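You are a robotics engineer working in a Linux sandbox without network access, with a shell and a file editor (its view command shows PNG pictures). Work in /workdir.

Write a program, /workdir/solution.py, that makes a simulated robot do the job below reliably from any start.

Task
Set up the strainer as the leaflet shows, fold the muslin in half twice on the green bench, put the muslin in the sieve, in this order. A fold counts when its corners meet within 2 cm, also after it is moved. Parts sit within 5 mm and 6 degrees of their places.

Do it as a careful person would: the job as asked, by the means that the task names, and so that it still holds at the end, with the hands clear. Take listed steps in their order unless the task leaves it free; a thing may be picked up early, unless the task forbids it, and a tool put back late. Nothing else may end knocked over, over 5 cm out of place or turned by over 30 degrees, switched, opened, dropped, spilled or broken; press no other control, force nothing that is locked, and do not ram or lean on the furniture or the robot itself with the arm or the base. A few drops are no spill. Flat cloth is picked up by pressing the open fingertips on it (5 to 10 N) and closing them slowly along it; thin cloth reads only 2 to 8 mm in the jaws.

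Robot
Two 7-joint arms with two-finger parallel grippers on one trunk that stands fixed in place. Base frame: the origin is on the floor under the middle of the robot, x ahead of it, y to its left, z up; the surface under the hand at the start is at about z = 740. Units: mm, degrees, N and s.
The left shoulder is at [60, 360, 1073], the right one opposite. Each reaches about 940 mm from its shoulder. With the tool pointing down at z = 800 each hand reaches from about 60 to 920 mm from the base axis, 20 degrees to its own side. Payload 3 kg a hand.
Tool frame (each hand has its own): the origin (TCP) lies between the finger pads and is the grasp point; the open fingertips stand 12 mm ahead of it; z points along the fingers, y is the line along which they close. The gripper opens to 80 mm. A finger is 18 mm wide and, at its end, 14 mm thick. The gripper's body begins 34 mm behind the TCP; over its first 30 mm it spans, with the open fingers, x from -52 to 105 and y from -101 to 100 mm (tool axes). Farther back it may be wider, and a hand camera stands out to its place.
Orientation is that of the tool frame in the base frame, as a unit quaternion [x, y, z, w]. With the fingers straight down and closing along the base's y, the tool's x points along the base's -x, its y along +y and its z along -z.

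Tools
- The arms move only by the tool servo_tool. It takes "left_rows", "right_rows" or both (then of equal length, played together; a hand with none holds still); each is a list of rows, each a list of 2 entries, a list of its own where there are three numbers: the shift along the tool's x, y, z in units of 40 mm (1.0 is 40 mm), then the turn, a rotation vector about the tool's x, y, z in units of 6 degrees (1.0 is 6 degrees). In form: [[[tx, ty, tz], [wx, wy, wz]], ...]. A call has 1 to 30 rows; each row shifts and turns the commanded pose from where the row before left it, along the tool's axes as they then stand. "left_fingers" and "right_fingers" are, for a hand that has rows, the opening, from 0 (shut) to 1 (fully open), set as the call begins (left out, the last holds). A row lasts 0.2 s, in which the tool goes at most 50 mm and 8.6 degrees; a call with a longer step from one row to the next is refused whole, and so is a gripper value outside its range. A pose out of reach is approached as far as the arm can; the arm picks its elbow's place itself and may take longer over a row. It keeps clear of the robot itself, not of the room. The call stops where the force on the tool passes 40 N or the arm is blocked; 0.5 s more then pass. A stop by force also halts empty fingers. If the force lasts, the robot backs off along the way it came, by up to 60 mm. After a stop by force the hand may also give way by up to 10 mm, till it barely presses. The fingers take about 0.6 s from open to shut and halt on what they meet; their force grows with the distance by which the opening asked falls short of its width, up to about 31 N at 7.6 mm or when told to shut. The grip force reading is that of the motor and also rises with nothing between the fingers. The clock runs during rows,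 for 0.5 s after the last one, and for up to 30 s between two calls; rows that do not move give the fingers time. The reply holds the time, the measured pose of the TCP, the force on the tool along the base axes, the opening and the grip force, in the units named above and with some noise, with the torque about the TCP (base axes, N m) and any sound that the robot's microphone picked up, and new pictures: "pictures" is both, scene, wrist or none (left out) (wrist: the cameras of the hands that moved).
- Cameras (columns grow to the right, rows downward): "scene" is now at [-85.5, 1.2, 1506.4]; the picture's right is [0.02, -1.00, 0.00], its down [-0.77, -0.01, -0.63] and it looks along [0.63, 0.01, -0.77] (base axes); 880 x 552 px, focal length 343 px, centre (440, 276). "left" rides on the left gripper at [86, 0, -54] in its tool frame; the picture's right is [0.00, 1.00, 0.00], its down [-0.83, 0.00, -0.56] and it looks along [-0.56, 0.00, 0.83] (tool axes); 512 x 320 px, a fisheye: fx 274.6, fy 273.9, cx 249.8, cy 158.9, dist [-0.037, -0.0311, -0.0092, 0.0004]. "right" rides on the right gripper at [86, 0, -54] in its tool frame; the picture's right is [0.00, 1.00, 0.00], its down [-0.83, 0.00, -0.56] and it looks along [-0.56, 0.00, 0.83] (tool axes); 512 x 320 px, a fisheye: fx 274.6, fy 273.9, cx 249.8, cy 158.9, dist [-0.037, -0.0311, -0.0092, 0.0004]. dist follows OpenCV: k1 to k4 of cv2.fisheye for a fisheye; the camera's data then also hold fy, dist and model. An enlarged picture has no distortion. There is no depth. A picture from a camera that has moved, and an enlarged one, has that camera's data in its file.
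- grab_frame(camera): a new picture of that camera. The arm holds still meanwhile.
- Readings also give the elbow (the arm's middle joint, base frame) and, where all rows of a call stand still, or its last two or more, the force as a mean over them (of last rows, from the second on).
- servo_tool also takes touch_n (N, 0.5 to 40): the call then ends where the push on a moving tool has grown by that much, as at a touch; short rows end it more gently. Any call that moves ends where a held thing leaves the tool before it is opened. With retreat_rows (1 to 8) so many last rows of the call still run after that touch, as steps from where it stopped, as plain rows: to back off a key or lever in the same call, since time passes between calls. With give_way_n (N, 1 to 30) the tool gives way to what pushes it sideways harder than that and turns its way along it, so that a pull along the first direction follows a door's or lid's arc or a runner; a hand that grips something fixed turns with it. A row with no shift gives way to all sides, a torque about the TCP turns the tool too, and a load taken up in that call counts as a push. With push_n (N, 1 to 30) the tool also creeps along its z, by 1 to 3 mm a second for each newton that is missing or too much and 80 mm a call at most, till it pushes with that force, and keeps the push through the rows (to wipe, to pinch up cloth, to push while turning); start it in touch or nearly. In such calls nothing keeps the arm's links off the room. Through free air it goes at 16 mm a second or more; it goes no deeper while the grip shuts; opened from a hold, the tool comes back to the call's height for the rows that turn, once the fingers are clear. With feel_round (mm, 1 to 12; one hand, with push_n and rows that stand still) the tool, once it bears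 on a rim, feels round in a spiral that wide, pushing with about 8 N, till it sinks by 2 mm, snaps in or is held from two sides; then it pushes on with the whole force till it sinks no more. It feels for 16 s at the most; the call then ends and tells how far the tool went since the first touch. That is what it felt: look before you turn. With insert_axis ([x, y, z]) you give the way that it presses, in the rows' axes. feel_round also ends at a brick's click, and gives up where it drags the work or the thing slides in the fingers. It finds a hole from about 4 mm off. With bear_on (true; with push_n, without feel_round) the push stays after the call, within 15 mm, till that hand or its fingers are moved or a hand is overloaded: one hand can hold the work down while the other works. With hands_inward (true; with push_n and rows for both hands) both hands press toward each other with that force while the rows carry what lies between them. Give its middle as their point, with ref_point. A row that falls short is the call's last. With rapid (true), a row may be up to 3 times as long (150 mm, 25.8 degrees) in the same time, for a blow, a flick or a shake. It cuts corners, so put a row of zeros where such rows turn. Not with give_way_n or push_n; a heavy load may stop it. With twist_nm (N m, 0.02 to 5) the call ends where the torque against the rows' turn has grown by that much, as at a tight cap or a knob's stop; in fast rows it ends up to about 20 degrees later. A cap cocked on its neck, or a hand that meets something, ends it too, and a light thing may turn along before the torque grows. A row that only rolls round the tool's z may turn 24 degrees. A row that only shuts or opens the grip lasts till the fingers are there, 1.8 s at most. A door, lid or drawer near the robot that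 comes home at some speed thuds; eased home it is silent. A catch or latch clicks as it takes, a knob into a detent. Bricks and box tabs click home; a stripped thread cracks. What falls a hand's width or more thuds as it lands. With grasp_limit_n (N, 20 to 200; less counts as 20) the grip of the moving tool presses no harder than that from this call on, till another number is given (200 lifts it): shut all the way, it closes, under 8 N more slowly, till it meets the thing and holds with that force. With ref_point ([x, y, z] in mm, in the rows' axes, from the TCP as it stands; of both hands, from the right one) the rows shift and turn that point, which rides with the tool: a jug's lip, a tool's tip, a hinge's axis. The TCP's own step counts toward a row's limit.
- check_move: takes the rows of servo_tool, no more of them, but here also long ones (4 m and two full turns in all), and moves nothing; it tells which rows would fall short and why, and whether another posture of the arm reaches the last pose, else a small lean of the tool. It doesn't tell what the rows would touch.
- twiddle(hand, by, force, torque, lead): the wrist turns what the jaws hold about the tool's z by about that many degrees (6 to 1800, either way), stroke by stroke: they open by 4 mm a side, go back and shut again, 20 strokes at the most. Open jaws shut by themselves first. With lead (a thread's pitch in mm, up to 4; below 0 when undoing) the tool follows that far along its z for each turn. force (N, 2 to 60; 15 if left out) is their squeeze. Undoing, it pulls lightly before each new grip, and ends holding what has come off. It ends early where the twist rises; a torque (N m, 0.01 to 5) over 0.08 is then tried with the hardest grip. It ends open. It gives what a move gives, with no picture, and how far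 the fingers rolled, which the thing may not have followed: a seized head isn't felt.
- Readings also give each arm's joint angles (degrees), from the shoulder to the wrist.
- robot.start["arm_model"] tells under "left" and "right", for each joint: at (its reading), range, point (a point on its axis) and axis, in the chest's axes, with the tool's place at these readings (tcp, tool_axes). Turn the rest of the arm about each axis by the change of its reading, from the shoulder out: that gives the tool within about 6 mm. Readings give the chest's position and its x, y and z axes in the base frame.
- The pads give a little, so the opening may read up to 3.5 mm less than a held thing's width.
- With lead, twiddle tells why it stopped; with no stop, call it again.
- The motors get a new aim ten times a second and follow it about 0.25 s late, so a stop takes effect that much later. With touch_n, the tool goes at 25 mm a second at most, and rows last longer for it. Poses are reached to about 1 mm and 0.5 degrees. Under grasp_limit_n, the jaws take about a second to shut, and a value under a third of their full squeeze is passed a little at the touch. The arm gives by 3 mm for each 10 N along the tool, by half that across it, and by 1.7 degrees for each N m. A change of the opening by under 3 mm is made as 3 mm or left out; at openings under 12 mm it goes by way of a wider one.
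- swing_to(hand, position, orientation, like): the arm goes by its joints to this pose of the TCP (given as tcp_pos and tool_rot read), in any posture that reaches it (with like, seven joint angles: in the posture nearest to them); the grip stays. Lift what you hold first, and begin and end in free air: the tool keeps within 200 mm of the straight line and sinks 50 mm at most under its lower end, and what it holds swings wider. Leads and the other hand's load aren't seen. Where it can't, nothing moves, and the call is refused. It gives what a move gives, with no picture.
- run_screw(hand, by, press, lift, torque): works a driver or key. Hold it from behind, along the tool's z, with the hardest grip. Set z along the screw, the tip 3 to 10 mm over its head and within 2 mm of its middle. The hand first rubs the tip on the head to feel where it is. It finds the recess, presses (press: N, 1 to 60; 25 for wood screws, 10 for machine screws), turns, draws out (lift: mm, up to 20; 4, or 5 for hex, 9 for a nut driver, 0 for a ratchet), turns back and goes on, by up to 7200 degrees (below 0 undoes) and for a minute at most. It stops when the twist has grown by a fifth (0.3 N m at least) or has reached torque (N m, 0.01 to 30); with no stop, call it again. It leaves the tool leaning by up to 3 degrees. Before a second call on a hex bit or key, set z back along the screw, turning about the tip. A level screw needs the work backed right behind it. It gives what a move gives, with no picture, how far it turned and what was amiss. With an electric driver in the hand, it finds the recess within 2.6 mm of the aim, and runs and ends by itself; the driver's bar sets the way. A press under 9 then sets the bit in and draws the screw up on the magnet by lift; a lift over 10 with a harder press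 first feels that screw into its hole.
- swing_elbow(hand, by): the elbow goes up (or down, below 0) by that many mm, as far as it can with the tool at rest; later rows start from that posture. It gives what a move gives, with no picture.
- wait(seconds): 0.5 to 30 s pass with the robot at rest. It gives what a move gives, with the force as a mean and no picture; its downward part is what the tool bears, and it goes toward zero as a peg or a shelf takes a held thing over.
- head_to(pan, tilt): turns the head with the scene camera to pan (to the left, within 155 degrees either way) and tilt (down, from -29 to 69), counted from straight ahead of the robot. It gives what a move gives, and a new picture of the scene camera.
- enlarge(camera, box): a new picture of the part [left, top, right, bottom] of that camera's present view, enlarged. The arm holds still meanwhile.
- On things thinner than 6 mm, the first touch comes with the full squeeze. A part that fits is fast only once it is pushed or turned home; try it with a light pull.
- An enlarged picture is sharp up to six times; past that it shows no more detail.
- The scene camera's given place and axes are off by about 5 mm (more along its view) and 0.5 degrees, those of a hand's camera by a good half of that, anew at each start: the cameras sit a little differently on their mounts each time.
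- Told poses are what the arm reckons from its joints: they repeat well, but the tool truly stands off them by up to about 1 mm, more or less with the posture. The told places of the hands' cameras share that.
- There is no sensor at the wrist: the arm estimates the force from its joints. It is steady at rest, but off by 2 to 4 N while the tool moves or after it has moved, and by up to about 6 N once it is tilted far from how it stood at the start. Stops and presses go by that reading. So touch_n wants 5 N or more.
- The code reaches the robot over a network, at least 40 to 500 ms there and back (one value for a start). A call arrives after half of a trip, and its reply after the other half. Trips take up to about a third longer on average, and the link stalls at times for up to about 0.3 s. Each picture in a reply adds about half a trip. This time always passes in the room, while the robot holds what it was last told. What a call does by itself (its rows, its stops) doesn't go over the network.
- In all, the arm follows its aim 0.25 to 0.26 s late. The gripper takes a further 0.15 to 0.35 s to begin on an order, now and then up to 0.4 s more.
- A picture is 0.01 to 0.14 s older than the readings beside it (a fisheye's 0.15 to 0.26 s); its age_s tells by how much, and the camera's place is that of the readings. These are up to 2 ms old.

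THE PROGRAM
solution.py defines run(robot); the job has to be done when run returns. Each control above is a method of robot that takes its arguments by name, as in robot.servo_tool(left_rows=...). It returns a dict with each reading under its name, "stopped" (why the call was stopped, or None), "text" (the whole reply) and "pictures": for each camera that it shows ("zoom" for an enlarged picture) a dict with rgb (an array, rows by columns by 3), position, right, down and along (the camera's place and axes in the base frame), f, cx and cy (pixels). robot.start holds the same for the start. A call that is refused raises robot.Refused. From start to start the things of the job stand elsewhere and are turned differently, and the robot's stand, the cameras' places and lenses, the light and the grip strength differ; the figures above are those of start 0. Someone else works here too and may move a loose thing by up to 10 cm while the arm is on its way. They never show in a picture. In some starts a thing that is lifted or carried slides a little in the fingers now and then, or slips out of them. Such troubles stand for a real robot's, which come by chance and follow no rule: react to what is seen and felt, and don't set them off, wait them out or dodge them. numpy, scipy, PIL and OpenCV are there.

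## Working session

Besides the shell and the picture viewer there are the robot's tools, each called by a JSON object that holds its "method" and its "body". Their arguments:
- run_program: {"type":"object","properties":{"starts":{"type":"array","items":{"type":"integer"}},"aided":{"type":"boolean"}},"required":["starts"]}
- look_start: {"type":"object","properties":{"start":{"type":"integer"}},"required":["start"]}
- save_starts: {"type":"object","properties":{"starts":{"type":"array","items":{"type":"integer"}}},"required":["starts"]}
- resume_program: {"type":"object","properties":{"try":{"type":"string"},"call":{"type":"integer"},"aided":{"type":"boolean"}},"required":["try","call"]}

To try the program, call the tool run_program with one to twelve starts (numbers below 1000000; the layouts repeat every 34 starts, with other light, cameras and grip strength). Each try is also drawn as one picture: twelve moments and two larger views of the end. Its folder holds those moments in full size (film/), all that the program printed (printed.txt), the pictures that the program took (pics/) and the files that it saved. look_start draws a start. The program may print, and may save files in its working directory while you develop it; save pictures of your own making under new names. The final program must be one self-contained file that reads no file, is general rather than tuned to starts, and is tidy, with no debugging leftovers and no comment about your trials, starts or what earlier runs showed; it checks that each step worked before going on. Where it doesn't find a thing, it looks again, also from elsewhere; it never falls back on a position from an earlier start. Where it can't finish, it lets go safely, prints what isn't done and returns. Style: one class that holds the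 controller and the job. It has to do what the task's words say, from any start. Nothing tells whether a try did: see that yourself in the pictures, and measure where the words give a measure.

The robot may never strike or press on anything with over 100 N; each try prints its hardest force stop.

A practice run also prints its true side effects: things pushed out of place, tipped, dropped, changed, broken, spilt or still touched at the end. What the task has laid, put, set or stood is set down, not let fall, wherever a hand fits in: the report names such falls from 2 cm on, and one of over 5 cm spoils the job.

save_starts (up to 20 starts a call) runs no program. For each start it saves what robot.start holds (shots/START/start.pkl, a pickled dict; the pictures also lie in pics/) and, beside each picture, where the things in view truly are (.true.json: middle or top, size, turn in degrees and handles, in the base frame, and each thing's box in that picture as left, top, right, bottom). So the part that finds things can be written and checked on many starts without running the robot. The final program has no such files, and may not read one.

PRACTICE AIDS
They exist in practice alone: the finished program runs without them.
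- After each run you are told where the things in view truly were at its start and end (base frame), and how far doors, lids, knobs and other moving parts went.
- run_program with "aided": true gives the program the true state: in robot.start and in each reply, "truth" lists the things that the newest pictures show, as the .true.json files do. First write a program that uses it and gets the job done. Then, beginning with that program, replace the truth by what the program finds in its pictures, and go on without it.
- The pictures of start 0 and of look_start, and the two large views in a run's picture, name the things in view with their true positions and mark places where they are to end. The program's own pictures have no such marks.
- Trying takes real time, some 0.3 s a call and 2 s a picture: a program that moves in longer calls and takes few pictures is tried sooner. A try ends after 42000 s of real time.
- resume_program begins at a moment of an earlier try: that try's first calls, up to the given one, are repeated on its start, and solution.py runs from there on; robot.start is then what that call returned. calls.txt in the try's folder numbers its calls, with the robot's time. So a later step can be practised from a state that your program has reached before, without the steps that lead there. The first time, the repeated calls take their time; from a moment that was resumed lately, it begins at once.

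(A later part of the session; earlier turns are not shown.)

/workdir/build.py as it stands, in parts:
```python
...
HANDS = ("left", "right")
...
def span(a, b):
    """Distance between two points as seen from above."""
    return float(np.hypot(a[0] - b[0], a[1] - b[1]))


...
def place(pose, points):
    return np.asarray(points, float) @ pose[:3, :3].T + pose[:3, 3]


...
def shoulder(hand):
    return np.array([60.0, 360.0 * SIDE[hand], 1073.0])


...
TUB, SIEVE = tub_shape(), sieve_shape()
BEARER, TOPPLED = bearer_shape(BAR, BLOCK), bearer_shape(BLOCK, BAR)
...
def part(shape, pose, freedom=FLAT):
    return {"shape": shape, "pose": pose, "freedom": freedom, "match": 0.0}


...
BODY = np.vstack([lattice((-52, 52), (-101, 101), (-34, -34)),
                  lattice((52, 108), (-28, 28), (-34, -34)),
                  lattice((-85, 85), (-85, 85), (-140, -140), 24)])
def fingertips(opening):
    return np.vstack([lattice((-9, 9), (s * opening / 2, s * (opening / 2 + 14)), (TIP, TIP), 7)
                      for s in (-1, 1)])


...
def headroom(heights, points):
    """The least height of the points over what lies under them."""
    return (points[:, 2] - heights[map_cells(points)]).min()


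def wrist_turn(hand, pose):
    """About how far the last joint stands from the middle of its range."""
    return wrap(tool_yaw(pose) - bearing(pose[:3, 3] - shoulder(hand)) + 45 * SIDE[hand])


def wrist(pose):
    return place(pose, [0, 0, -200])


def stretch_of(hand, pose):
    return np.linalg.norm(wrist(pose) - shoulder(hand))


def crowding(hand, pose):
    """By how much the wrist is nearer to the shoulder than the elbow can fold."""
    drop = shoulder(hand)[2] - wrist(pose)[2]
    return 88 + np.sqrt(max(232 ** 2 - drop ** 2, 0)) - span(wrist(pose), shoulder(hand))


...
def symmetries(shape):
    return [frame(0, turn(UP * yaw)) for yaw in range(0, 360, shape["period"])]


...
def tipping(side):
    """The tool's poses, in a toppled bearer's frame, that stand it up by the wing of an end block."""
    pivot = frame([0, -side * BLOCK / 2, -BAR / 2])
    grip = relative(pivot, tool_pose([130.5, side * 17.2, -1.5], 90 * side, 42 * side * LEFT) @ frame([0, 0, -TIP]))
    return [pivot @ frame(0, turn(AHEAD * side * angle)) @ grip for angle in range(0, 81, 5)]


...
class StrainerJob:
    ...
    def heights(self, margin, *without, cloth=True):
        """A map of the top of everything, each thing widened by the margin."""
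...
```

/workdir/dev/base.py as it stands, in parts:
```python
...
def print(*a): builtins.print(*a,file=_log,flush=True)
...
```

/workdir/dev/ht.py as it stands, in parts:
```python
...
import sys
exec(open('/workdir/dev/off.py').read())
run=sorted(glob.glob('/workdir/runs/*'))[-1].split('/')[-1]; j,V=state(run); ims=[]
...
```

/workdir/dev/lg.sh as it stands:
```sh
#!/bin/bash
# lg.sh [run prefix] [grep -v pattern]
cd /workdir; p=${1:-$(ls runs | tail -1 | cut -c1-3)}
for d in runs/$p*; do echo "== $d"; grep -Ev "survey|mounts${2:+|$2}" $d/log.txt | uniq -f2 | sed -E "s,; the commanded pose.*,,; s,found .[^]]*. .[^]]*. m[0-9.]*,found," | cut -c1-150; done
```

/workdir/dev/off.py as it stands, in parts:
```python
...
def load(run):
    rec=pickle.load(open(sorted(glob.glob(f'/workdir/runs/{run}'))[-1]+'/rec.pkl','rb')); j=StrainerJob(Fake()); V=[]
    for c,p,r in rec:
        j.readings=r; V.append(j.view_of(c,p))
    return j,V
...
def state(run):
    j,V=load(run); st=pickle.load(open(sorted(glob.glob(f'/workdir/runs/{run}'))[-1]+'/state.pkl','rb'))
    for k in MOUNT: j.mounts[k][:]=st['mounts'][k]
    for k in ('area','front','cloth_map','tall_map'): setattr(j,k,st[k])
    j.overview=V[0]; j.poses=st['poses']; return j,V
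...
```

```bash
cd /workdir && dev/lg.sh 083 "front|END"
```

```text
== runs/083_start206
[15 28s] take r bearer 444 285 759 g -62 0 
[31 54s]   rub 2.0 [ 0.2 -0.8 10.3] [ 0.1 -0.1 -0.8]
[42 70s] take r bearer 384 -25 759 g -62 0 
[59 96s]   rub 2.0 [0.6 0.3 4.7] [ 0.3 -2.6  0.3]
[71 114s] take l bearer 391 -322 759 g -75 0 [ 365. -354.]
[89 146s] take r bearer 365 -354 759 g -62 0 
[105 168s]   rub 2.0 [-0.  -0.3  9.7] [ 0.2  0.6 -0.3]
[115 191s]   NOT seated [-14.1   0.1  11.7] [-0.2  1.4 -1.4] m0.95
[117 191s] take r bearer 625 -308 826 g -62 0 
[119 196s] PRINT Setback: the bearer is not where it was seen
[121 200s] hunt [ 625. -308.  826.]
[127 213s]   found [ 638.3 -312.3  814.2] [-18.2   0.1  -0.6] m0.98
[128 213s] take r bearer 638 -312 814 g -62 0 
[150 243s] take r sieve 636 266 740 g 0 0 
[158 257s] PRINT Setback: the sieve is not seen in the jaws
[164 271s] hunt [636. 265. 740.]
[170 285s]   found [ 638.3 -312.4  813.9] [-18.1   0.   -0. ] m0.98
[171 285s] take l sieve 627 354 740 g 0 0 [590. 296.]
[190 310s] take r sieve 590 296 740 g 0 0 
[228 367s] cloth [[398,79],[428,-238],[746,-215],[718,103]] a0.98 m5 s11 
[235 378s] STOP stopped in row 5 (left hand): the arm was blocked (forearm on the other arm)
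[235 378s] EXTRA the left forearm leant on something, up to 45 N 
[235 378s] EXTRA hardest press of base, trunk or arm so far 44 N
[235 380s] PRINT Setback: stopped in row 5 (left hand): the arm was blocked (forearm on the other arm)
[236 380s] EXTRA the right forearm leant on something, up to 5 N 
[236 380s] EXTRA hardest press of base, trunk or arm so far 44 N
[239 386s] cloth [[380,100],[410,-218],[728,-195],[698,123]] a0.98 m5 s11 
[240 386s] EXTRA hardest press of base, trunk or arm so far 44 N
[250 408s] cloth [[341,201],[332,-111],[646,-117],[654,198]] a0.94 m9 s10 
[251 408s] EXTRA hardest press of base, trunk or arm so far 44 N
[259 426s]   jaws [2.0, 2.0]
[260 426s] EXTRA hardest press of base, trunk or arm so far 44 N
[268 453s] cloth [[306,118],[285,-36],[603,-40],[616,120]] a0.48 m14 s10 
[269 453s] EXTRA hardest press of base, trunk or arm so far 44 N
[280 476s]   jaws [2.0]
[281 476s] EXTRA hardest press of base, trunk or arm so far 44 N
[281 481s]   jaws [2.0]
[282 481s] EXTRA hardest press of base, trunk or arm so far 44 N
[287 496s] cloth [[470,118],[462,-38],[620,-32],[613,118]] a0.24 m11 s8 
[288 496s] EXTRA hardest press of base, trunk or arm so far 44 N
[298 518s] cloth [[294,18],[290,-134],[438,-150],[458,0]] a0.25 m9 s8 
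[298 518s]   overhang 28
[299 518s] EXTRA hardest press of base, trunk or arm so far 44 N
[310 541s]   jaws [4.4] [-103. -111. 1207.]
[311 541s] EXTRA hardest press of base, trunk or arm so far 44 N
[311 546s]   jaws [3.1] [ -55. -164. 1307.]
[313 546s] EXTRA hardest press of base, trunk or arm so far 44 N
[313 552s]   jaws [3.1]
[314 552s] EXTRA hardest press of base, trunk or arm so far 44 N
[323 578s] inspect 8
[324 578s] EXTRA hardest press of base, trunk or arm so far 44 N
[325 583s] PRINT The job is done.
== runs/083_start207
[15 32s] take r bearer 467 -277 759 g -62 0 
[24 47s] STOP stopped in row 6 (right hand): the held thing left the tool
[24 49s] PRINT Setback: stopped in row 6 (right hand): the held thing left the tool
[27 54s] hunt [ 557. -312.  857.]
[33 70s]   found TOPPLED [ 489.8 -300.8  790.8] [ 40.8 -17.5   2.8] m0.96
[34 70s] take r bearer 490 -301 791 g -62 0 [ 413. -279.]
[53 103s] take r bearer 394 99 759 g -62 0 
[61 118s] STOP stopped in row 2 (right hand): the held thing left the tool
[61 121s] PRINT Setback: stopped in row 2 (right hand): the held thing left the tool
[64 128s] hunt [394. 100. 783.]
[70 143s]   found [394.9  97.9 759. ] [-91.8   0.    0. ] m0.96
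[71 143s] take r bearer 395 98 759 g -75 0 
[95 190s] take r bearer 440 432 759 g -75 24 
[108 219s]   held [-0.6 -0.2  0.8] [-0.4  3.9  0. ]
[113 227s]   rub 2.0 [-0.1  0.7  3.3] [ 0.3 -2.1  0.2]
[117 237s]   held [-0.7  0.1  1.1] [-0.8  4.7  0.2]
[124 246s] tip up right [ 387.8 -148.5  756.4] 1
[127 255s] EXTRA right hand out of reach, approached as far as the arm can row 3 (row 3: joint 6 at its end (1 is at the shoulder); short by 10.0 mm a
[129 257s] EXTRA right hand out of reach, approached as far as the arm can row 1 (row 1: joint 6 at its end (1 is at the shoulder); short by 30.0 mm a
[129 258s] PRINT Setback: an arm fell short of its goal
[133 266s] tip up right [ 389.4 -148.7  756.4] 1
[136 273s] EXTRA right hand out of reach, approached as far as the arm can row 3 (row 3: joint 6 at its end (1 is at the shoulder); short by 10.0 mm a
[138 275s] EXTRA right hand out of reach, approached as far as the arm can row 1 (row 1: joint 6 at its end (1 is at the shoulder); short by 29.0 mm a
[138 277s] PRINT Setback: an arm fell short of its goal
[142 284s] tip up right [ 389.2 -148.2  756.4] 1
[145 292s] EXTRA right hand out of reach, approached as far as the arm can row 3 (row 3: joint 6 at its end (1 is at the shoulder); short by 8.0 mm an
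[147 294s] EXTRA right hand out of reach, approached as far as the arm can row 1 (row 1: joint 6 at its end (1 is at the shoulder); short by 29.0 mm a
[147 296s] PRINT Setback: an arm fell short of its goal
[151 303s] tip up right [ 389.4 -148.4  756.4] 1
[154 311s] EXTRA right hand out of reach, approached as far as the arm can row 3 (row 3: joint 6 at its end (1 is at the shoulder); short by 9.0 mm an
[156 313s] EXTRA right hand out of reach, approached as far as the arm can row 1 (row 1: joint 6 at its end (1 is at the shoulder); short by 29.0 mm a
[156 314s] PRINT Setback: an arm fell short of its goal
[160 322s] tip up right [ 389.2 -148.5  756.4] 1
[163 330s] EXTRA right hand out of reach, approached as far as the arm can row 3 (row 3: joint 6 at its end (1 is at the shoulder); short by 10.0 mm a
[165 332s] EXTRA right hand out of reach, approached as far as the arm can row 1 (row 1: joint 6 at its end (1 is at the shoulder); short by 29.0 mm a
[165 333s] PRINT Setback: an arm fell short of its goal
[169 341s] tip up right [ 389.2 -148.3  756.4] 1
[172 348s] EXTRA right hand out of reach, approached as far as the arm can row 3 (row 3: joint 6 at its end (1 is at the shoulder); short by 10.0 mm a
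[174 350s] EXTRA right hand out of reach, approached as far as the arm can row 1 (row 1: joint 6 at its end (1 is at the shoulder); short by 29.0 mm a
[174 352s] PRINT Setback: an arm fell short of its goal
[178 359s] tip up right [ 389.2 -148.3  756.4] 1
[181 367s] EXTRA right hand out of reach, approached as far as the arm can row 3 (row 3: joint 6 at its end (1 is at the shoulder); short by 10.0 mm a
[183 369s] EXTRA right hand out of reach, approached as far as the arm can row 1 (row 1: joint 6 at its end (1 is at the shoulder); short by 29.0 mm a
[183 371s] PRINT Setback: an arm fell short of its goal
[187 378s] tip up right [ 389.2 -148.4  756.4] 1
[190 386s] EXTRA right hand out of reach, approached as far as the arm can row 3 (row 3: joint 6 at its end (1 is at the shoulder); short by 12.0 mm a
[192 388s] EXTRA right hand out of reach, approached as far as the arm can row 1 (row 1: joint 6 at its end (1 is at the shoulder); short by 30.0 mm a
[192 390s] PRINT Setback: an arm fell short of its goal
[196 397s] tip up right [ 389.3 -148.4  756.4] 1
[199 405s] EXTRA right hand out of reach, approached as far as the arm can row 3 (row 3: joint 6 at its end (1 is at the shoulder); short by 10.0 mm a
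[201 406s] EXTRA right hand out of reach, approached as far as the arm can row 1 (row 1: joint 6 at its end (1 is at the shoulder); short by 29.0 mm a
[201 408s] PRINT Setback: an arm fell short of its goal
[205 416s] tip up right [ 389.4 -148.4  756.4] 1
[208 423s] EXTRA right hand out of reach, approached as far as the arm can row 3 (row 3: joint 6 at its end (1 is at the shoulder); short by 10.0 mm a
[210 425s] EXTRA right hand out of reach, approached as far as the arm can row 1 (row 1: joint 6 at its end (1 is at the shoulder); short by 29.0 mm a
[210 427s] PRINT Setback: an arm fell short of its goal
[214 434s] tip up right [ 389.1 -148.1  756.4] 1
[217 442s] EXTRA right hand out of reach, approached as far as the arm can row 3 (row 3: joint 6 at its end (1 is at the shoulder); short by 9.0 mm an
[219 444s] EXTRA right hand out of reach, approached as far as the arm can row 1 (row 1: joint 6 at its end (1 is at the shoulder); short by 29.0 mm a
[219 445s] PRINT Setback: an arm fell short of its goal
[223 452s] tip up right [ 389.5 -148.3  756.4] 1
[226 460s] EXTRA right hand out of reach, approached as far as the arm can row 3 (row 3: joint 6 at its end (1 is at the shoulder); short by 9.0 mm an
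[228 463s] EXTRA right hand out of reach, approached as far as the arm can row 1 (row 1: joint 6 at its end (1 is at the shoulder); short by 29.0 mm a
[228 464s] PRINT Setback: an arm fell short of its goal
[232 472s] tip up right [ 389.  -148.2  756.4] 1
[235 479s] EXTRA right hand out of reach, approached as far as the arm can row 3 (row 3: joint 6 at its end (1 is at the shoulder); short by 9.0 mm an
[237 481s] EXTRA right hand out of reach, approached as far as the arm can row 1 (row 1: joint 6 at its end (1 is at the shoulder); short by 30.0 mm a
[237 483s] PRINT Setback: an arm fell short of its goal
[241 490s] tip up right [ 389.3 -148.3  756.4] 1
[244 498s] EXTRA right hand out of reach, approached as far as the arm can row 3 (row 3: joint 6 at its end (1 is at the shoulder); short by 9.0 mm an
[246 500s] EXTRA right hand out of reach, approached as far as the arm can row 1 (row 1: joint 6 at its end (1 is at the shoulder); short by 29.0 mm a
[246 502s] PRINT Setback: an arm fell short of its goal
[250 509s] tip up right [ 389.1 -148.2  756.4] 1
[253 517s] EXTRA right hand out of reach, approached as far as the arm can row 3 (row 3: joint 6 at its end (1 is at the shoulder); short by 10.0 mm a
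[255 519s] EXTRA right hand out of reach, approached as far as the arm can row 1 (row 1: joint 6 at its end (1 is at the shoulder); short by 29.0 mm a
[255 520s] PRINT Setback: an arm fell short of its goal
[259 528s] tip up right [ 389.4 -148.5  756.4] 1
[262 536s] EXTRA right hand out of reach, approached as far as the arm can row 3 (row 3: joint 6 at its end (1 is at the shoulder); short by 9.0 mm an
[264 538s] EXTRA right hand out of reach, approached as far as the arm can row 1 (row 1: joint 6 at its end (1 is at the shoulder); short by 29.0 mm a
[264 540s] PRINT Setback: an arm fell short of its goal
[268 547s] tip up right [ 389.2 -148.4  756.4] 1
[271 554s] EXTRA right hand out of reach, approached as far as the arm can row 3 (row 3: joint 6 at its end (1 is at the shoulder); short by 10.0 mm a
[273 556s] EXTRA right hand out of reach, approached as far as the arm can row 1 (row 1: joint 6 at its end (1 is at the shoulder); short by 30.0 mm a
[273 558s] PRINT Setback: an arm fell short of its goal
[277 566s] tip up right [ 389.1 -148.5  756.4] 1
[280 573s] EXTRA right hand out of reach, approached as far as the arm can row 3 (row 3: joint 6 at its end (1 is at the shoulder); short by 9.0 mm an
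[282 575s] EXTRA right hand out of reach, approached as far as the arm can row 1 (row 1: joint 6 at its end (1 is at the shoulder); short by 29.0 mm a
[282 577s] PRINT Setback: an arm fell short of its goal
[286 584s] tip up right [ 389.4 -148.3  756.4] 1
[289 592s] EXTRA right hand out of reach, approached as far as the arm can row 3 (row 3: joint 6 at its end (1 is at the shoulder); short by 12.0 mm a
[291 594s] EXTRA right hand out of reach, approached as far as the arm can row 1 (row 1: joint 6 at its end (1 is at the shoulder); short by 30.0 mm a
[291 595s] PRINT Setback: an arm fell short of its goal
[295 603s] tip up right [ 389.2 -148.5  756.4] 1
[298 611s] EXTRA right hand out of reach, approached as far as the arm can row 3 (row 3: joint 6 at its end (1 is at the shoulder); short by 10.0 mm a
[300 613s] EXTRA right hand out of reach, approached as far as the arm can row 1 (row 1: joint 6 at its end (1 is at the shoulder); short by 29.0 mm a
[300 615s] PRINT Setback: an arm fell short of its goal
[304 622s] tip up right [ 389.3 -148.4  756.4] 1
[307 630s] EXTRA right hand out of reach, approached as far as the arm can row 3 (row 3: joint 6 at its end (1 is at the shoulder); short by 7.0 mm an
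[309 632s] EXTRA right hand out of reach, approached as far as the arm can row 1 (row 1: joint 6 at its end (1 is at the shoulder); short by 28.0 mm a
[309 634s] PRINT Setback: an arm fell short of its goal
[313 641s] tip up right [ 389.1 -148.3  756.4] 1
[316 649s] EXTRA right hand out of reach, approached as far as the arm can row 3 (row 3: joint 6 at its end (1 is at the shoulder); short by 10.0 mm a
[318 651s] EXTRA right hand out of reach, approached as far as the arm can row 1 (row 1: joint 6 at its end (1 is at the shoulder); short by 29.0 mm a
[318 653s] PRINT Setback: an arm fell short of its goal
[322 660s] tip up right [ 389.3 -148.4  756.4] 1
[325 668s] EXTRA right hand out of reach, approached as far as the arm can row 3 (row 3: joint 6 at its end (1 is at the shoulder); short by 7.0 mm an
[327 670s] EXTRA right hand out of reach, approached as far as the arm can row 1 (row 1: joint 6 at its end (1 is at the shoulder); short by 28.0 mm a
[327 671s] PRINT Setback: an arm fell short of its goal
[331 679s] tip up right [ 389.2 -148.1  756.4] 1
[334 686s] EXTRA right hand out of reach, approached as far as the arm can row 3 (row 3: joint 6 at its end (1 is at the shoulder); short by 9.0 mm an
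[336 688s] EXTRA right hand out of reach, approached as far as the arm can row 1 (row 1: joint 6 at its end (1 is at the shoulder); short by 29.0 mm a
[336 690s] PRINT Setback: an arm fell short of its goal
[340 697s] tip up right [ 389.5 -148.3  756.4] 1
[343 705s] EXTRA right hand out of reach, approached as far as the arm can row 3 (row 3: joint 6 at its end (1 is at the shoulder); short by 9.0 mm an
[345 707s] EXTRA right hand out of reach, approached as far as the arm can row 1 (row 1: joint 6 at its end (1 is at the shoulder); short by 29.0 mm a
[345 708s] PRINT Setback: an arm fell short of its goal
[347 716s] PRINT Not done: set up the strainer; find the bench's edge; fold the muslin twice and put it in the sieve; see the muslin lie folded in the
```

View /workdir/runs/083_start207/film.png

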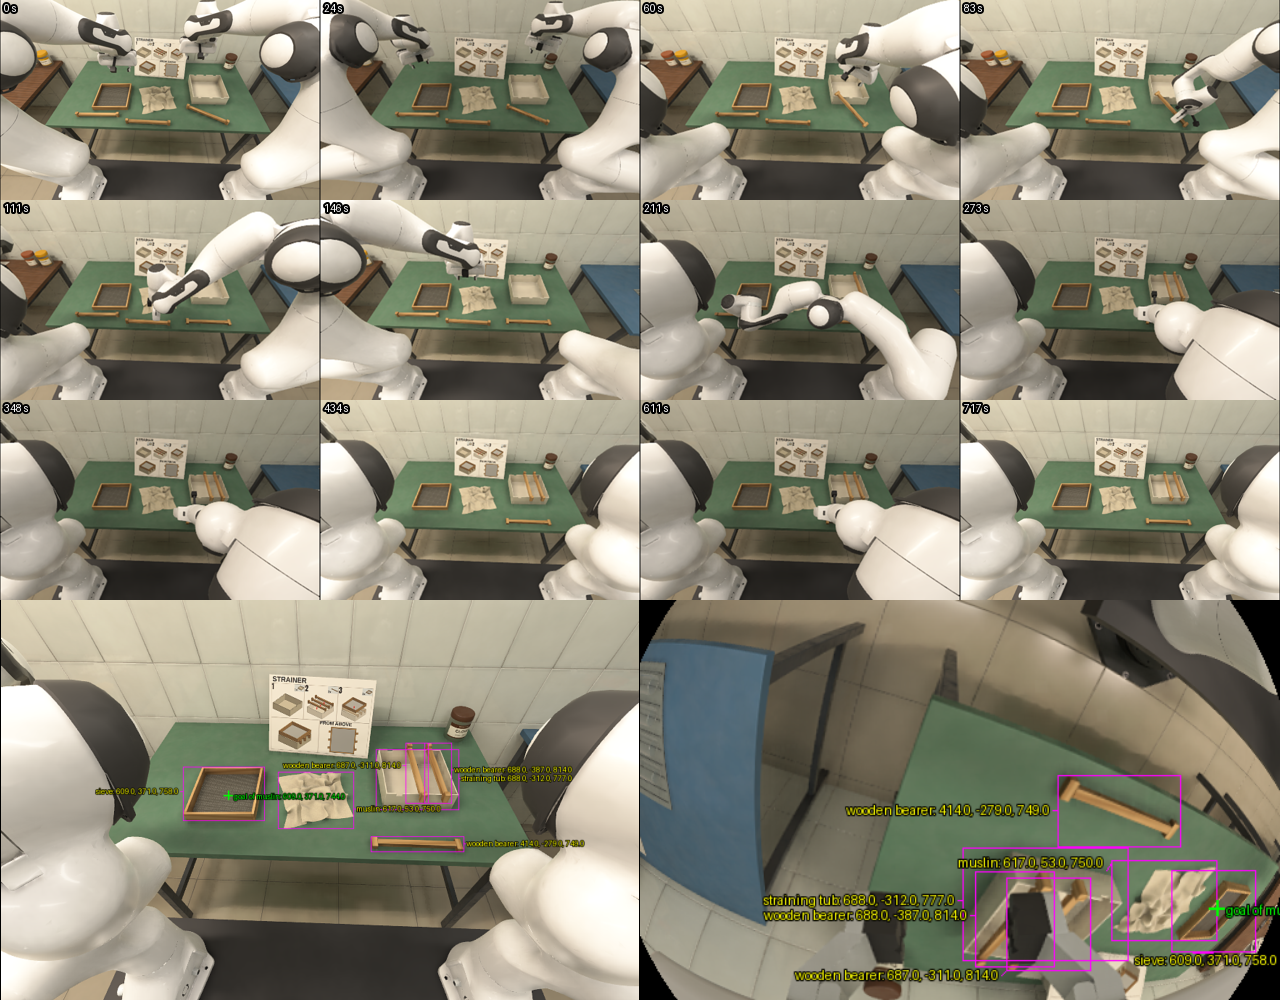

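```bash
cd /workdir && sed -n '228,237p' runs/083_start206/calls.txt | cut -c1-250; cat dev/calls.py; cat dev/kin.py | head -50; python3 - <<'E'
import pickle,numpy as np
rec=pickle.load(open('/workdir/runs/083_start206/rec.pkl','rb'))
for c,p,r in rec:
    if 228<=r['call']<=236: print(r['call'],c,{k:np.round(v,2).tolist() for k,v in r.items() if any(x in k for x in('tcp','joint','elbow','rot'))})
E
```

```text
228 368.1 s enlarge
229 374.5 s servo_tool
230 375.9 s servo_tool
231 375.9 s grab_frame
232 376.1 s grab_frame
233 377.1 s servo_tool
234 378.5 s servo_tool
235 380.0 s servo_tool
236 381.6 s servo_tool
237 386.3 s servo_tool
"""calls.py cols width run:call,call ... : pictures by call number"""
import sys,pickle,glob,cv2,numpy as np
cols=int(sys.argv[1]); W=int(sys.argv[2]); H=int(W*.627); ims=[]
for a in sys.argv[3:]:
    run,cs=a.split(':'); rec=pickle.load(open(sorted(glob.glob(f'/workdir/runs/*{run}'))[-1]+'/rec.pkl','rb'))
    for c in cs.split(','):
        lo,hi=(c.split('-')*2)[:2]
        for cam,p,r in rec:
            if int(lo)<=r['call']<=int(hi):
                im=np.ascontiguousarray(p['rgb'][...,::-1]); k=min(W/im.shape[1],H/im.shape[0]); im=cv2.resize(im,None,fx=k,fy=k,interpolation=cv2.INTER_AREA)
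                o=np.zeros((H,W,3),np.uint8); o[:im.shape[0],:im.shape[1]]=im[:H,:W]; cv2.putText(o,f"{run[-3:]}:{r['call']} {cam}",(4,16),0,.5,(0,255,255),1); ims.append(o)
while len(ims)%cols: ims.append(ims[0]*0)
cv2.imwrite('/workdir/view/a.png',np.vstack([np.hstack(ims[i:i+cols]) for i in range(0,len(ims),cols)])); print(len(ims))
class Arm:
    def __init__(s,m,chest=(0,0,1073)):
        s.at=np.array(m['at']); s.rng=np.array(m['range']); s.pt=np.array(m['point'])+chest; s.ax=np.array(m['axis']); s.ax/=np.linalg.norm(s.ax,axis=1)[:,None]
        s.T0=np.eye(4); s.T0[:3,:3]=np.array(m['tool_axes']).T; s.T0[:3,3]=np.array(m['tcp'])+chest
    def fk(s,q):
        T=np.eye(4); P=[];A=[]
        for i in range(7):
            P.append(T[:3,:3]@s.pt[i]+T[:3,3]); A.append(T[:3,:3]@s.ax[i])
            R=cv2.Rodrigues(s.ax[i]*np.radians(q[i]-s.at[i]))[0]; M=np.eye(4); M[:3,:3]=R; M[:3,3]=s.pt[i]-R@s.pt[i]; T=T@M
        return T@s.T0,np.array(P),np.array(A)
    def ik(s,G,q,it=60,like=None):
        q=np.array(q,float); like=q.copy() if like is None else np.array(like,float)
        for k in range(it):
            T,P,A=s.fk(q); e=np.r_[(G[:3,3]-T[:3,3])/300,Rot.from_matrix(G[:3,:3]@T[:3,:3].T).as_rotvec()]
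            if np.linalg.norm(e)<1e-3 and k>8: return q
            J=np.vstack([np.cross(A,T[:3,3]-P).T/300,A.T]); Ji=J.T@np.linalg.inv(J@J.T+1e-3*np.eye(6))
            m=25; push=np.radians(np.clip(s.rng[:,0]+m-q,0,None)-np.clip(q-s.rng[:,1]+m,0,None)+.1*(like-q))*.5
            d=Ji@e+((np.eye(7)-Ji@J)@push if k<it-15 else 0); d*=min(1,.4/np.abs(d).max()); q=np.clip(q+np.degrees(d),*s.rng.T)
        return None
228 scene {'left_tcp_pos': [300.6, 641.0, 1119.6], 'left_tool_rot': [0.18, 0.98, 0.0, 0.0], 'left_joint angles': [-67.5, -35.1, 15.4, 143.8, 9.4, 70.6, -78.1], 'left_elbow': [36.1, 243.9, 1377.1], 'right_tcp_pos': [299.4, -640.9, 1118.8], 'right_tool_rot': [-0.17, 0.98, 0.0, -0.0], 'right_joint angles': [-63.6, -34.6, 12.1, 143.9, 7.2, 70.3, -75.7], 'right_elbow': [24.8, -250.9, 1379.1], "left joints allow a turn about the tool's z of": [200.0, -250.0], "right joints allow a turn about the tool's z of": [250.0, -200.0]}
231 left {'left_tcp_pos': [415.9, 65.3, 776.8], 'left_tool_rot': [0.5, 0.86, 0.0, 0.0], 'left_joint angles': [-85.8, -35.0, 134.0, 138.1, 58.5, 28.6, -61.6], 'left_elbow': [103.0, 128.1, 1298.9], 'right_tcp_pos': [442.5, -220.6, 777.0], 'right_tool_rot': [0.26, 0.97, 0.0, -0.0], 'right_joint angles': [-94.8, -34.0, 127.3, 146.5, 68.7, 28.7, 1.2], 'right_elbow': [143.8, -147.8, 1307.0], "left joints allow a turn about the tool's z of": [170.0, -20.0], "right joints allow a turn about the tool's z of": [90.0, -240.0]}
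232 right {'left_tcp_pos': [415.9, 65.3, 776.8], 'left_tool_rot': [0.5, 0.86, 0.0, 0.0], 'left_joint angles': [-85.8, -35.0, 134.0, 138.1, 58.5, 28.6, -61.6], 'left_elbow': [103.0, 128.1, 1298.9], 'right_tcp_pos': [442.5, -220.6, 777.0], 'right_tool_rot': [0.26, 0.97, 0.0, -0.0], 'right_joint angles': [-94.8, -34.0, 127.3, 146.5, 68.7, 28.7, 1.2], 'right_elbow': [143.8, -147.8, 1307.0], "left joints allow a turn about the tool's z of": [170.0, -20.0], "right joints allow a turn about the tool's z of": [90.0, -240.0]}
```

```bash
cd /workdir && grep -l "leant" runs/*/log.txt; grep -h "leant" runs/0[5-8]*/log.txt | cut -c1-120; python3 - <<'E'
import pickle,numpy as np
rec=pickle.load(open('/workdir/runs/083_start206/rec.pkl','rb'))
for c,p,r in rec:
    if c!='scene': print(r['call'],c[0],*[np.round(r[c+k]).astype(int).tolist() for k in('_tcp_pos','_joint angles','_elbow')])
s=pickle.load(open('/workdir/shots/0/start.pkl','rb')); print(s['arm_model']['right']['range'])
E
```

```text
runs/073_start190/log.txt
runs/083_start206/log.txt
[228 412s] EXTRA the right wrist leant on something, up to 9 N 
[235 378s] EXTRA the left forearm leant on something, up to 45 N 
[236 380s] EXTRA the right forearm leant on something, up to 5 N 
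5 l [582, 216, 986] [12, 5, 3, 126, 0, 50, 61] [166, 332, 1381]
6 r [578, -325, 1026] [-9, -2, 12, 128, 0, 54, 61] [132, -353, 1392]
8 l [594, 323, 986] [3, 4, 1, 128, 0, 49, -50] [162, 353, 1383]
9 r [565, -432, 1025] [-11, -3, 3, 130, 0, 54, -51] [123, -368, 1393]
11 l [697, 298, 985] [-2, 21, 8, 104, -3, 56, -146] [249, 354, 1339]
12 r [672, -427, 1024] [-13, 14, 7, 107, -2, 59, -147] [215, -385, 1360]
17 r [448, 224, 888] [24, 48, 42, 88, -36, 58, -20] [289, -199, 1241]
19 r [450, 224, 796] [26, 56, 38, 87, -41, 51, -17] [307, -183, 1194]
22 r [449, 223, 759] [28, 60, 36, 85, -42, 49, -17] [310, -175, 1172]
25 r [530, -436, 860] [-31, 11, 21, 142, -8, 28, 16] [192, -406, 1368]
31 r [533, -436, 825] [-29, 17, 18, 141, -13, 23, 20] [219, -419, 1352]
35 r [532, -437, 814] [-28, 19, 17, 141, -15, 22, 20] [226, -422, 1347]
38 r [532, -436, 953] [-31, -2, 22, 140, 1, 42, 9] [133, -368, 1391]
44 r [382, -86, 889] [3, -2, 38, 152, 2, 30, -48] [113, -307, 1391]
46 r [382, -86, 798] [10, 17, 25, 150, -27, 16, -28] [217, -297, 1353]
49 r [382, -86, 758] [16, 25, 17, 147, -38, 11, -19] [249, -281, 1328]
53 r [556, -364, 858] [-9, 13, 8, 138, -4, 29, 20] [211, -372, 1362]
59 r [557, -365, 816] [-9, 20, 7, 138, -5, 22, 21] [242, -377, 1344]
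63 r [555, -365, 814] [-8, 20, 7, 138, -5, 23, 21] [243, -377, 1343]
66 r [555, -365, 953] [-10, 1, 9, 137, 0, 42, 17] [146, -362, 1388]
73 l [394, -247, 888] [29, 45, 40, 91, -33, 56, -12] [268, 183, 1252]
75 l [395, -247, 796] [32, 54, 36, 89, -38, 50, -10] [285, 163, 1204]
78 l [396, -248, 759] [34, 58, 34, 87, -40, 47, -10] [289, 154, 1181]
82 l [365, -280, 783] [38, 57, 34, 84, -38, 50, -6] [271, 138, 1186]
91 r [365, -292, 889] [-40, -36, 66, 168, 53, 42, 66] [-11, -200, 1349]
93 r [366, -293, 797] [-90, -18, 120, 164, 65, 16, 57] [132, -225, 1362]
96 r [366, -293, 759] [-100, -29, 133, 158, 87, 21, 40] [154, -172, 1323]
99 r [579, -294, 858] [-121, -26, 130, 131, 34, 37, 2] [211, -232, 1333]
105 r [581, -293, 824] [-126, -31, 136, 129, 39, 34, -1] [231, -222, 1314]
109 r [581, -294, 814] [-126, -32, 137, 129, 41, 33, -3] [235, -217, 1309]
112 r [582, -293, 952] [-107, -14, 114, 130, 18, 46, 13] [164, -279, 1372]
119 r [566, -286, 962] [-40, 4, 48, 132, -5, 47, 30] [161, -363, 1384]
123 r [581, -254, 1012] [-56, 3, 68, 126, -3, 53, 64] [150, -356, 1387]
125 r [580, -362, 1010] [-58, -1, 57, 129, 1, 52, -51] [139, -355, 1390]
127 r [686, -343, 1010] [-51, 30, 60, 104, -29, 63, -130] [237, -463, 1327]
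130 r [580, -294, 944] [-32, 8, 39, 131, -8, 43, 32] [178, -372, 1377]
132 r [580, -293, 852] [-29, 22, 35, 132, -23, 33, 42] [240, -405, 1342]
135 r [580, -293, 815] [-25, 26, 30, 131, -28, 29, 46] [263, -410, 1324]
138 r [579, -292, 859] [-31, 21, 37, 132, -22, 33, 41] [234, -406, 1345]
143 r [579, -293, 815] [-26, 26, 31, 131, -29, 28, 46] [262, -413, 1324]
146 r [579, -292, 954] [-35, 7, 42, 131, -6, 44, 30] [171, -370, 1380]
152 r [524, 255, 890] [30, 61, 40, 62, -37, 69, -28] [299, -160, 1172]
154 r [522, 254, 799] [31, 69, 39, 61, -41, 63, -26] [307, -153, 1127]
157 r [522, 254, 761] [32, 73, 37, 58, -41, 61, -27] [305, -146, 1104]
166 l [588, 215, 1009] [-23, 5, 39, 124, -4, 53, 64] [163, 347, 1383]
168 l [595, 323, 1010] [-30, 3, 34, 125, -2, 53, -49] [155, 361, 1386]
170 l [699, 295, 1010] [-33, 26, 45, 101, -20, 62, -136] [251, 415, 1332]
173 l [514, 344, 891] [-38, 4, 39, 146, -4, 31, -81] [157, 370, 1385]
175 l [514, 345, 799] [-31, 21, 28, 144, -30, 20, -61] [235, 420, 1342]
178 l [514, 343, 761] [-26, 27, 21, 141, -36, 16, -56] [265, 425, 1319]
182 l [476, 296, 788] [-24, 20, 26, 149, -35, 15, -55] [235, 400, 1346]
192 r [591, 183, 894] [20, 58, 41, 67, -37, 67, 62] [324, -205, 1187]
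194 r [590, 183, 799] [22, 66, 38, 66, -41, 60, 63] [333, -195, 1141]
197 r [590, 182, 761] [23, 70, 36, 64, -41, 58, 62] [334, -188, 1118]
201 r [578, -491, 887] [-61, 21, 46, 130, -24, 38, 21] [192, -476, 1349]
207 r [583, -492, 852] [-57, 26, 41, 129, -29, 34, 24] [210, -492, 1331]
214 r [581, -491, 845] [-56, 26, 40, 129, -29, 34, 24] [214, -493, 1328]
218 r [581, -491, 985] [-65, 7, 51, 127, -6, 49, 9] [156, -413, 1381]
231 l [416, 65, 777] [-86, -35, 134, 138, 58, 29, -62] [103, 128, 1299]
232 r [442, -221, 777] [-95, -34, 127, 146, 69, 29, 1] [144, -148, 1307]
242 l [683, 106, 777] [-11, 55, 38, 94, -44, 47, 46] [360, 365, 1202]
243 r [423, -200, 776] [-106, -25, 141, 150, 56, 18, -17] [161, -190, 1333]
254 l [643, 40, 777] [-6, 55, 40, 96, -45, 47, -126] [358, 337, 1204]
255 r [362, 42, 777] [16, 32, 32, 132, -41, 25, 83] [266, -256, 1304]
271 r [342, -60, 804] [-90, -17, 145, 156, 17, 4, -50] [107, -203, 1355]
290 l [540, 144, 777] [-3, 31, 24, 129, -31, 25, -44] [291, 339, 1303]
301 r [342, -159, 804] [-102, -10, 140, 168, -8, -4, -44] [137, -256, 1373]
319 r [577, -324, 1052] [-17, -4, 21, 126, 1, 58, 61] [122, -348, 1393]
321 r [563, -431, 1052] [-17, -6, 9, 128, 1, 57, -51] [112, -363, 1395]
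323 r [671, -425, 1054] [-21, 13, 16, 105, -4, 63, -146] [205, -391, 1364]
[[-164.0, 164.0], [-99.0, 99.0], [-164.0, 164.0], [6.0, 174.0], [-164.0, 164.0], [-33.0, 179.0], [-209.0, 119.0]]
```

```bash
cd /workdir && cat dev/embed.py dev/off.py dev/r3.py dev/r9.py dev/rs.py; cut -c1-300 dev/st.py
```

```text
import sys,glob,base64,zlib,pickle
run=sorted(glob.glob(f'/workdir/runs/{sys.argv[1]}'))[-1]
b=base64.b85encode(zlib.compress(open(run+'/'+(sys.argv[2] if len(sys.argv)>2 else 'state')+'.pkl','rb').read())).decode()
open('/workdir/dev/st.py','w').write(f'''
import base64,zlib
def restore(robot):
    st=pickle.loads(zlib.decompress(base64.b85decode({b!r})))
    if 'arm_model' not in robot.start: robot.start['arm_model']={pickle.load(open('/workdir/shots/0/start.pkl','rb'))['arm_model']!r}
    j=StrainerJob(robot); trace(j)
    for k in ('mounts','area','front','cloth_map','tall_map'): setattr(j,k,st[k])
    P=st['poses']; j.tub=part(TUB,P[0]); j.sieve=part(SIEVE,P[1]); j.bearers=[part(BEARER,p) for p in P[2:]]
    for t in j.things(j.tub):
        if t['pose'][2,3]>800: t['seat']=relative(P[0],t['pose'])
    j.overview=j.look('scene'); return j
''')
import pickle,json,time,sys,glob
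exec(''.join(open(f).read() for f in sorted(glob.glob('/workdir/src/*.py'))))
np.set_printoptions(precision=2,suppress=True,linewidth=200)
class Fake: start={k:v for k,v in pickle.load(open('/workdir/shots/0/start.pkl','rb')).items() if k!='pictures'}
def load(run):
    rec=pickle.load(open(sorted(glob.glob(f'/workdir/runs/{run}'))[-1]+'/rec.pkl','rb')); j=StrainerJob(Fake()); V=[]
    for c,p,r in rec:
        j.readings=r; V.append(j.view_of(c,p))
    return j,V
def truth(s):
    T=json.load(open(f'/workdir/shots/{s%34}/pics/000_scene.true.json'))['things']; o=[]
    for n,sh,z in (('straining tub',TUB,740),('sieve',SIEVE,740),('wooden bearer',BEARER,759)):
        o+=[part(sh,frame(level(t['centre'],z),turn(UP*t['yaw']))) for t in T if t['name']==n and 'centre' in t]
    return o
def draw(v,things,k=1,edges=True):
    im=cv2.resize(np.ascontiguousarray(v['rgb'][...,::-1]),None,fx=k,fy=k,interpolation=cv2.INTER_CUBIC)
    for t in things:
        P,N,px=outline(v,t,things)
        if not len(P): continue
        o,f=find_edges(v,t['shape']['colour'],P,N,np.maximum(3,4*px))
        for u,w in zip(*project(v,P)): cv2.circle(im,(int((u+.5)*k),int((w+.5)*k)),1,(0,0,255),-1)
        if edges:
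            for u,w in zip(*project(v,(P+N*o[:,None])[f])): cv2.circle(im,(int((u+.5)*k),int((w+.5)*k)),1,(255,255,0),-1)
    return im
def tile(ims,cols,name='a'):
    H=max(i.shape[0] for i in ims); W=max(i.shape[1] for i in ims)
    ims=[cv2.copyMakeBorder(i,0,H-i.shape[0],0,W-i.shape[1],0) for i in ims]
    while len(ims)%cols: ims.append(ims[0]*0)
    cv2.imwrite(f'/workdir/view/{name}.png',np.vstack([np.hstack(ims[i:i+cols]) for i in range(0,len(ims),cols)]))
def state(run):
    j,V=load(run); st=pickle.load(open(sorted(glob.glob(f'/workdir/runs/{run}'))[-1]+'/state.pkl','rb'))
    for k in MOUNT: j.mounts[k][:]=st['mounts'][k]
    for k in ('area','front','cloth_map','tall_map'): setattr(j,k,st[k])
    j.overview=V[0]; j.poses=st['poses']; return j,V
def cols(v): return np.uint8([[0,120,0],[150,220,230],[0,80,200],[200,0,0],[0,0,0]])[v['colours']]
def maps(j): return np.uint8(np.dstack([j.cloth_map*255,j.cloth_map*255,j.tall_map*255]))[::-1,::-1]
def run(robot):
    j=restore(robot)
    try:
        j.repeat(j.muslin_step,20); j.repeat(j.inspect,1); j.park(); j.zoom_on(j.sieve['pose'][:3,3],170); j.L('END')
    except Exception: log(*[l for l in traceback.format_exc().splitlines() if "^" not in l][-3:])
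    finally: dump(j)
def run(robot):
    j=restore(robot)
    try:
        j.bearers[-1]['lost']=True
        j.repeat(j.build_step,7); j.L('BUILT')
    except Exception: log(*[l for l in traceback.format_exc().splitlines() if "^" not in l][-5:])
    finally: dump(j)
import cv2,glob,os,sys,numpy as np
os.system('python3 /workdir/dev/tops.py "" 4')
run=sorted(glob.glob('/workdir/runs/*'))[-1]
fs=sorted(glob.glob(run+'/pics/*right.png')); fs=[fs[int(a)] for a in sys.argv[1:]]
ims=[cv2.resize(cv2.imread(f),(346,216),interpolation=cv2.INTER_AREA) for f in fs]
a=np.vstack([np.hstack(ims[i:i+3]) for i in range(0,len(ims),3)])
cv2.imwrite('/workdir/view/a.png',np.vstack([a,cv2.imread('/workdir/view/a.png')[:,:1038]]))

import base64,zlib
def restore(robot):
    st=pickle.loads(zlib.decompress(base64.b85decode('c%1FkZ)n_i9l-Hinxu(cnKj#<RVGLYQ;YM@C{uP>LlJkjLQ8dJ#&}6Dz0Le1xfF_(EozbmPeuCcBOi!sr(*~fb#3X2No}WY)xlgJOu;#vio!;<4}9R%m|W5_vSi<Dm)`Gw$?NqXcS-Jk_xXN)Z@5S5j(nuHrsT^}OR=H1f4HwO6wN-bAL`2W<)Y$keZ##22R3(f^$+GY_YU_I9?T97W)DQgn>q$_UHyGSg~8#jLUcGP)|Xxx71#Fdo
    if 'arm_model' not in robot.start: robot.start['arm_model']={'left': {'at': [21.64, -0.32, 7.0, 119.41, -0.04, 60.87, 28.61], 'range': [[-164.0, 164.0], [-99.0, 99.0], [-164.0, 164.0], [6.0, 174.0], [-164.0, 164.0], [-33.0, 179.0], [-209.0, 119.0]], 'point': [[60.0, 360.0, 0.0], [60.0, 360.0, 0.
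    j=StrainerJob(robot); trace(j)
    for k in ('mounts','area','front','cloth_map','tall_map'): setattr(j,k,st[k])
    P=st['poses']; j.tub=part(TUB,P[0]); j.sieve=part(SIEVE,P[1]); j.bearers=[part(BEARER,p) for p in P[2:]]
    for t in j.things(j.tub):
        if t['pose'][2,3]>800: t['seat']=relative(P[0],t['pose'])
    j.overview=j.look('scene'); return j
```

```bash
cd /workdir && sed -i 's/^class Fake: start=/class Fake: Refused=KeyError; start=/' dev/off.py && cat > /tmp/a.py <<'E'
exec(open('/workdir/dev/off.py').read())
j,V=state('083_start207'); P=j.poses
j.tub=part(TUB,P[0]); j.sieve=part(SIEVE,P[1]); j.bearers=[part(BEARER if p[2,3]>755 else TOPPLED,p) for p in P[2:]]
t=[b for b in j.bearers if b['shape'] is TOPPLED][0]; print(t['pose'])
H=j.heights(4,t)
for hand, same, side in product(HANDS, symmetries(TOPPLED), (1, -1)):
    path=[t['pose']@same@tool for tool in tipping(side)[::8]]
    print(hand,side,path[0][:3,3],path[0][:3,2],[ (round(crowding(hand,p)),round(stretch_of(hand,p)),round(wrist_turn(hand,p)),round(span(wrist(p), shoulder(hand) * [1, -1, 1])),round(headroom(H,place(p,np.vstack([BODY,fingertips(32)]))))) for p in path])
for c,p,r in pickle.load(open('/workdir/runs/083_start207/rec.pkl','rb')):
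    if 124<=r['call']<=130: print(r['call'],c,r['right_joint angles'],r['right_elbow'])
E
python3 /tmp/a.py
```

```text
[[   0.     -1.     -0.    413.96]
 [   1.      0.     -0.   -278.78]
 [   0.     -0.      1.    749.02]
 [   0.      0.      0.      1.  ]]
left 1 [ 389.18 -148.19  756.43] [ 0.67 -0.   -0.74] [(-296, 569, -78, 288, 1), (-312, 620, -80, 403, 29), (-436, 728, -82, 547, 7)]
left -1 [ 439.63 -148.36  756.43] [-0.67  0.   -0.74] [(-475, 742, 98, 555, -11), (-325, 633, 100, 423, 29), (-266, 562, 102, 294, 7)]
left 1 [ 438.75 -409.36  756.43] [-0.67  0.   -0.74] [(-677, 940, 109, 515, -19), (-550, 856, 110, 368, 29), (-514, 805, 112, 209, 7)]
left -1 [ 388.29 -409.19  756.43] [ 0.67 -0.   -0.74] [(-545, 811, -68, 200, 1), (-541, 847, -70, 346, 29), (-639, 929, -72, 507, -86)]
right 1 [ 389.18 -148.19  756.43] [ 0.67 -0.   -0.74] [(-40, 334, 102, 544, 1), (-102, 414, 104, 613, 29), (-267, 562, 106, 717, 7)]
right -1 [ 439.63 -148.36  756.43] [-0.67  0.   -0.74] [(-307, 580, -74, 723, -11), (-122, 432, -76, 626, 29), (-13, 321, -78, 547, 7)]
right 1 [ 438.75 -409.36  756.43] [-0.67  0.   -0.74] [(-267, 542, -38, 925, -19), (-67, 379, -37, 851, 29), (72, 245, -37, 795, 7)]
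right -1 [ 388.29 -409.19  756.43] [ 0.67 -0.   -0.74] [(48, 262, 143, 793, 1), (-45, 358, 143, 842, 29), (-226, 523, 142, 920, -86)]
126 right [-45.7, -41.9, 91.3, 172.7, -20.8, -23.3, -102.3] [-29.1, -150.0, 1307.0]
128 right [-59.4, -49.9, 117.0, 170.7, -4.7, -32.7, -100.8] [-11.9, -93.9, 1248.0]
```

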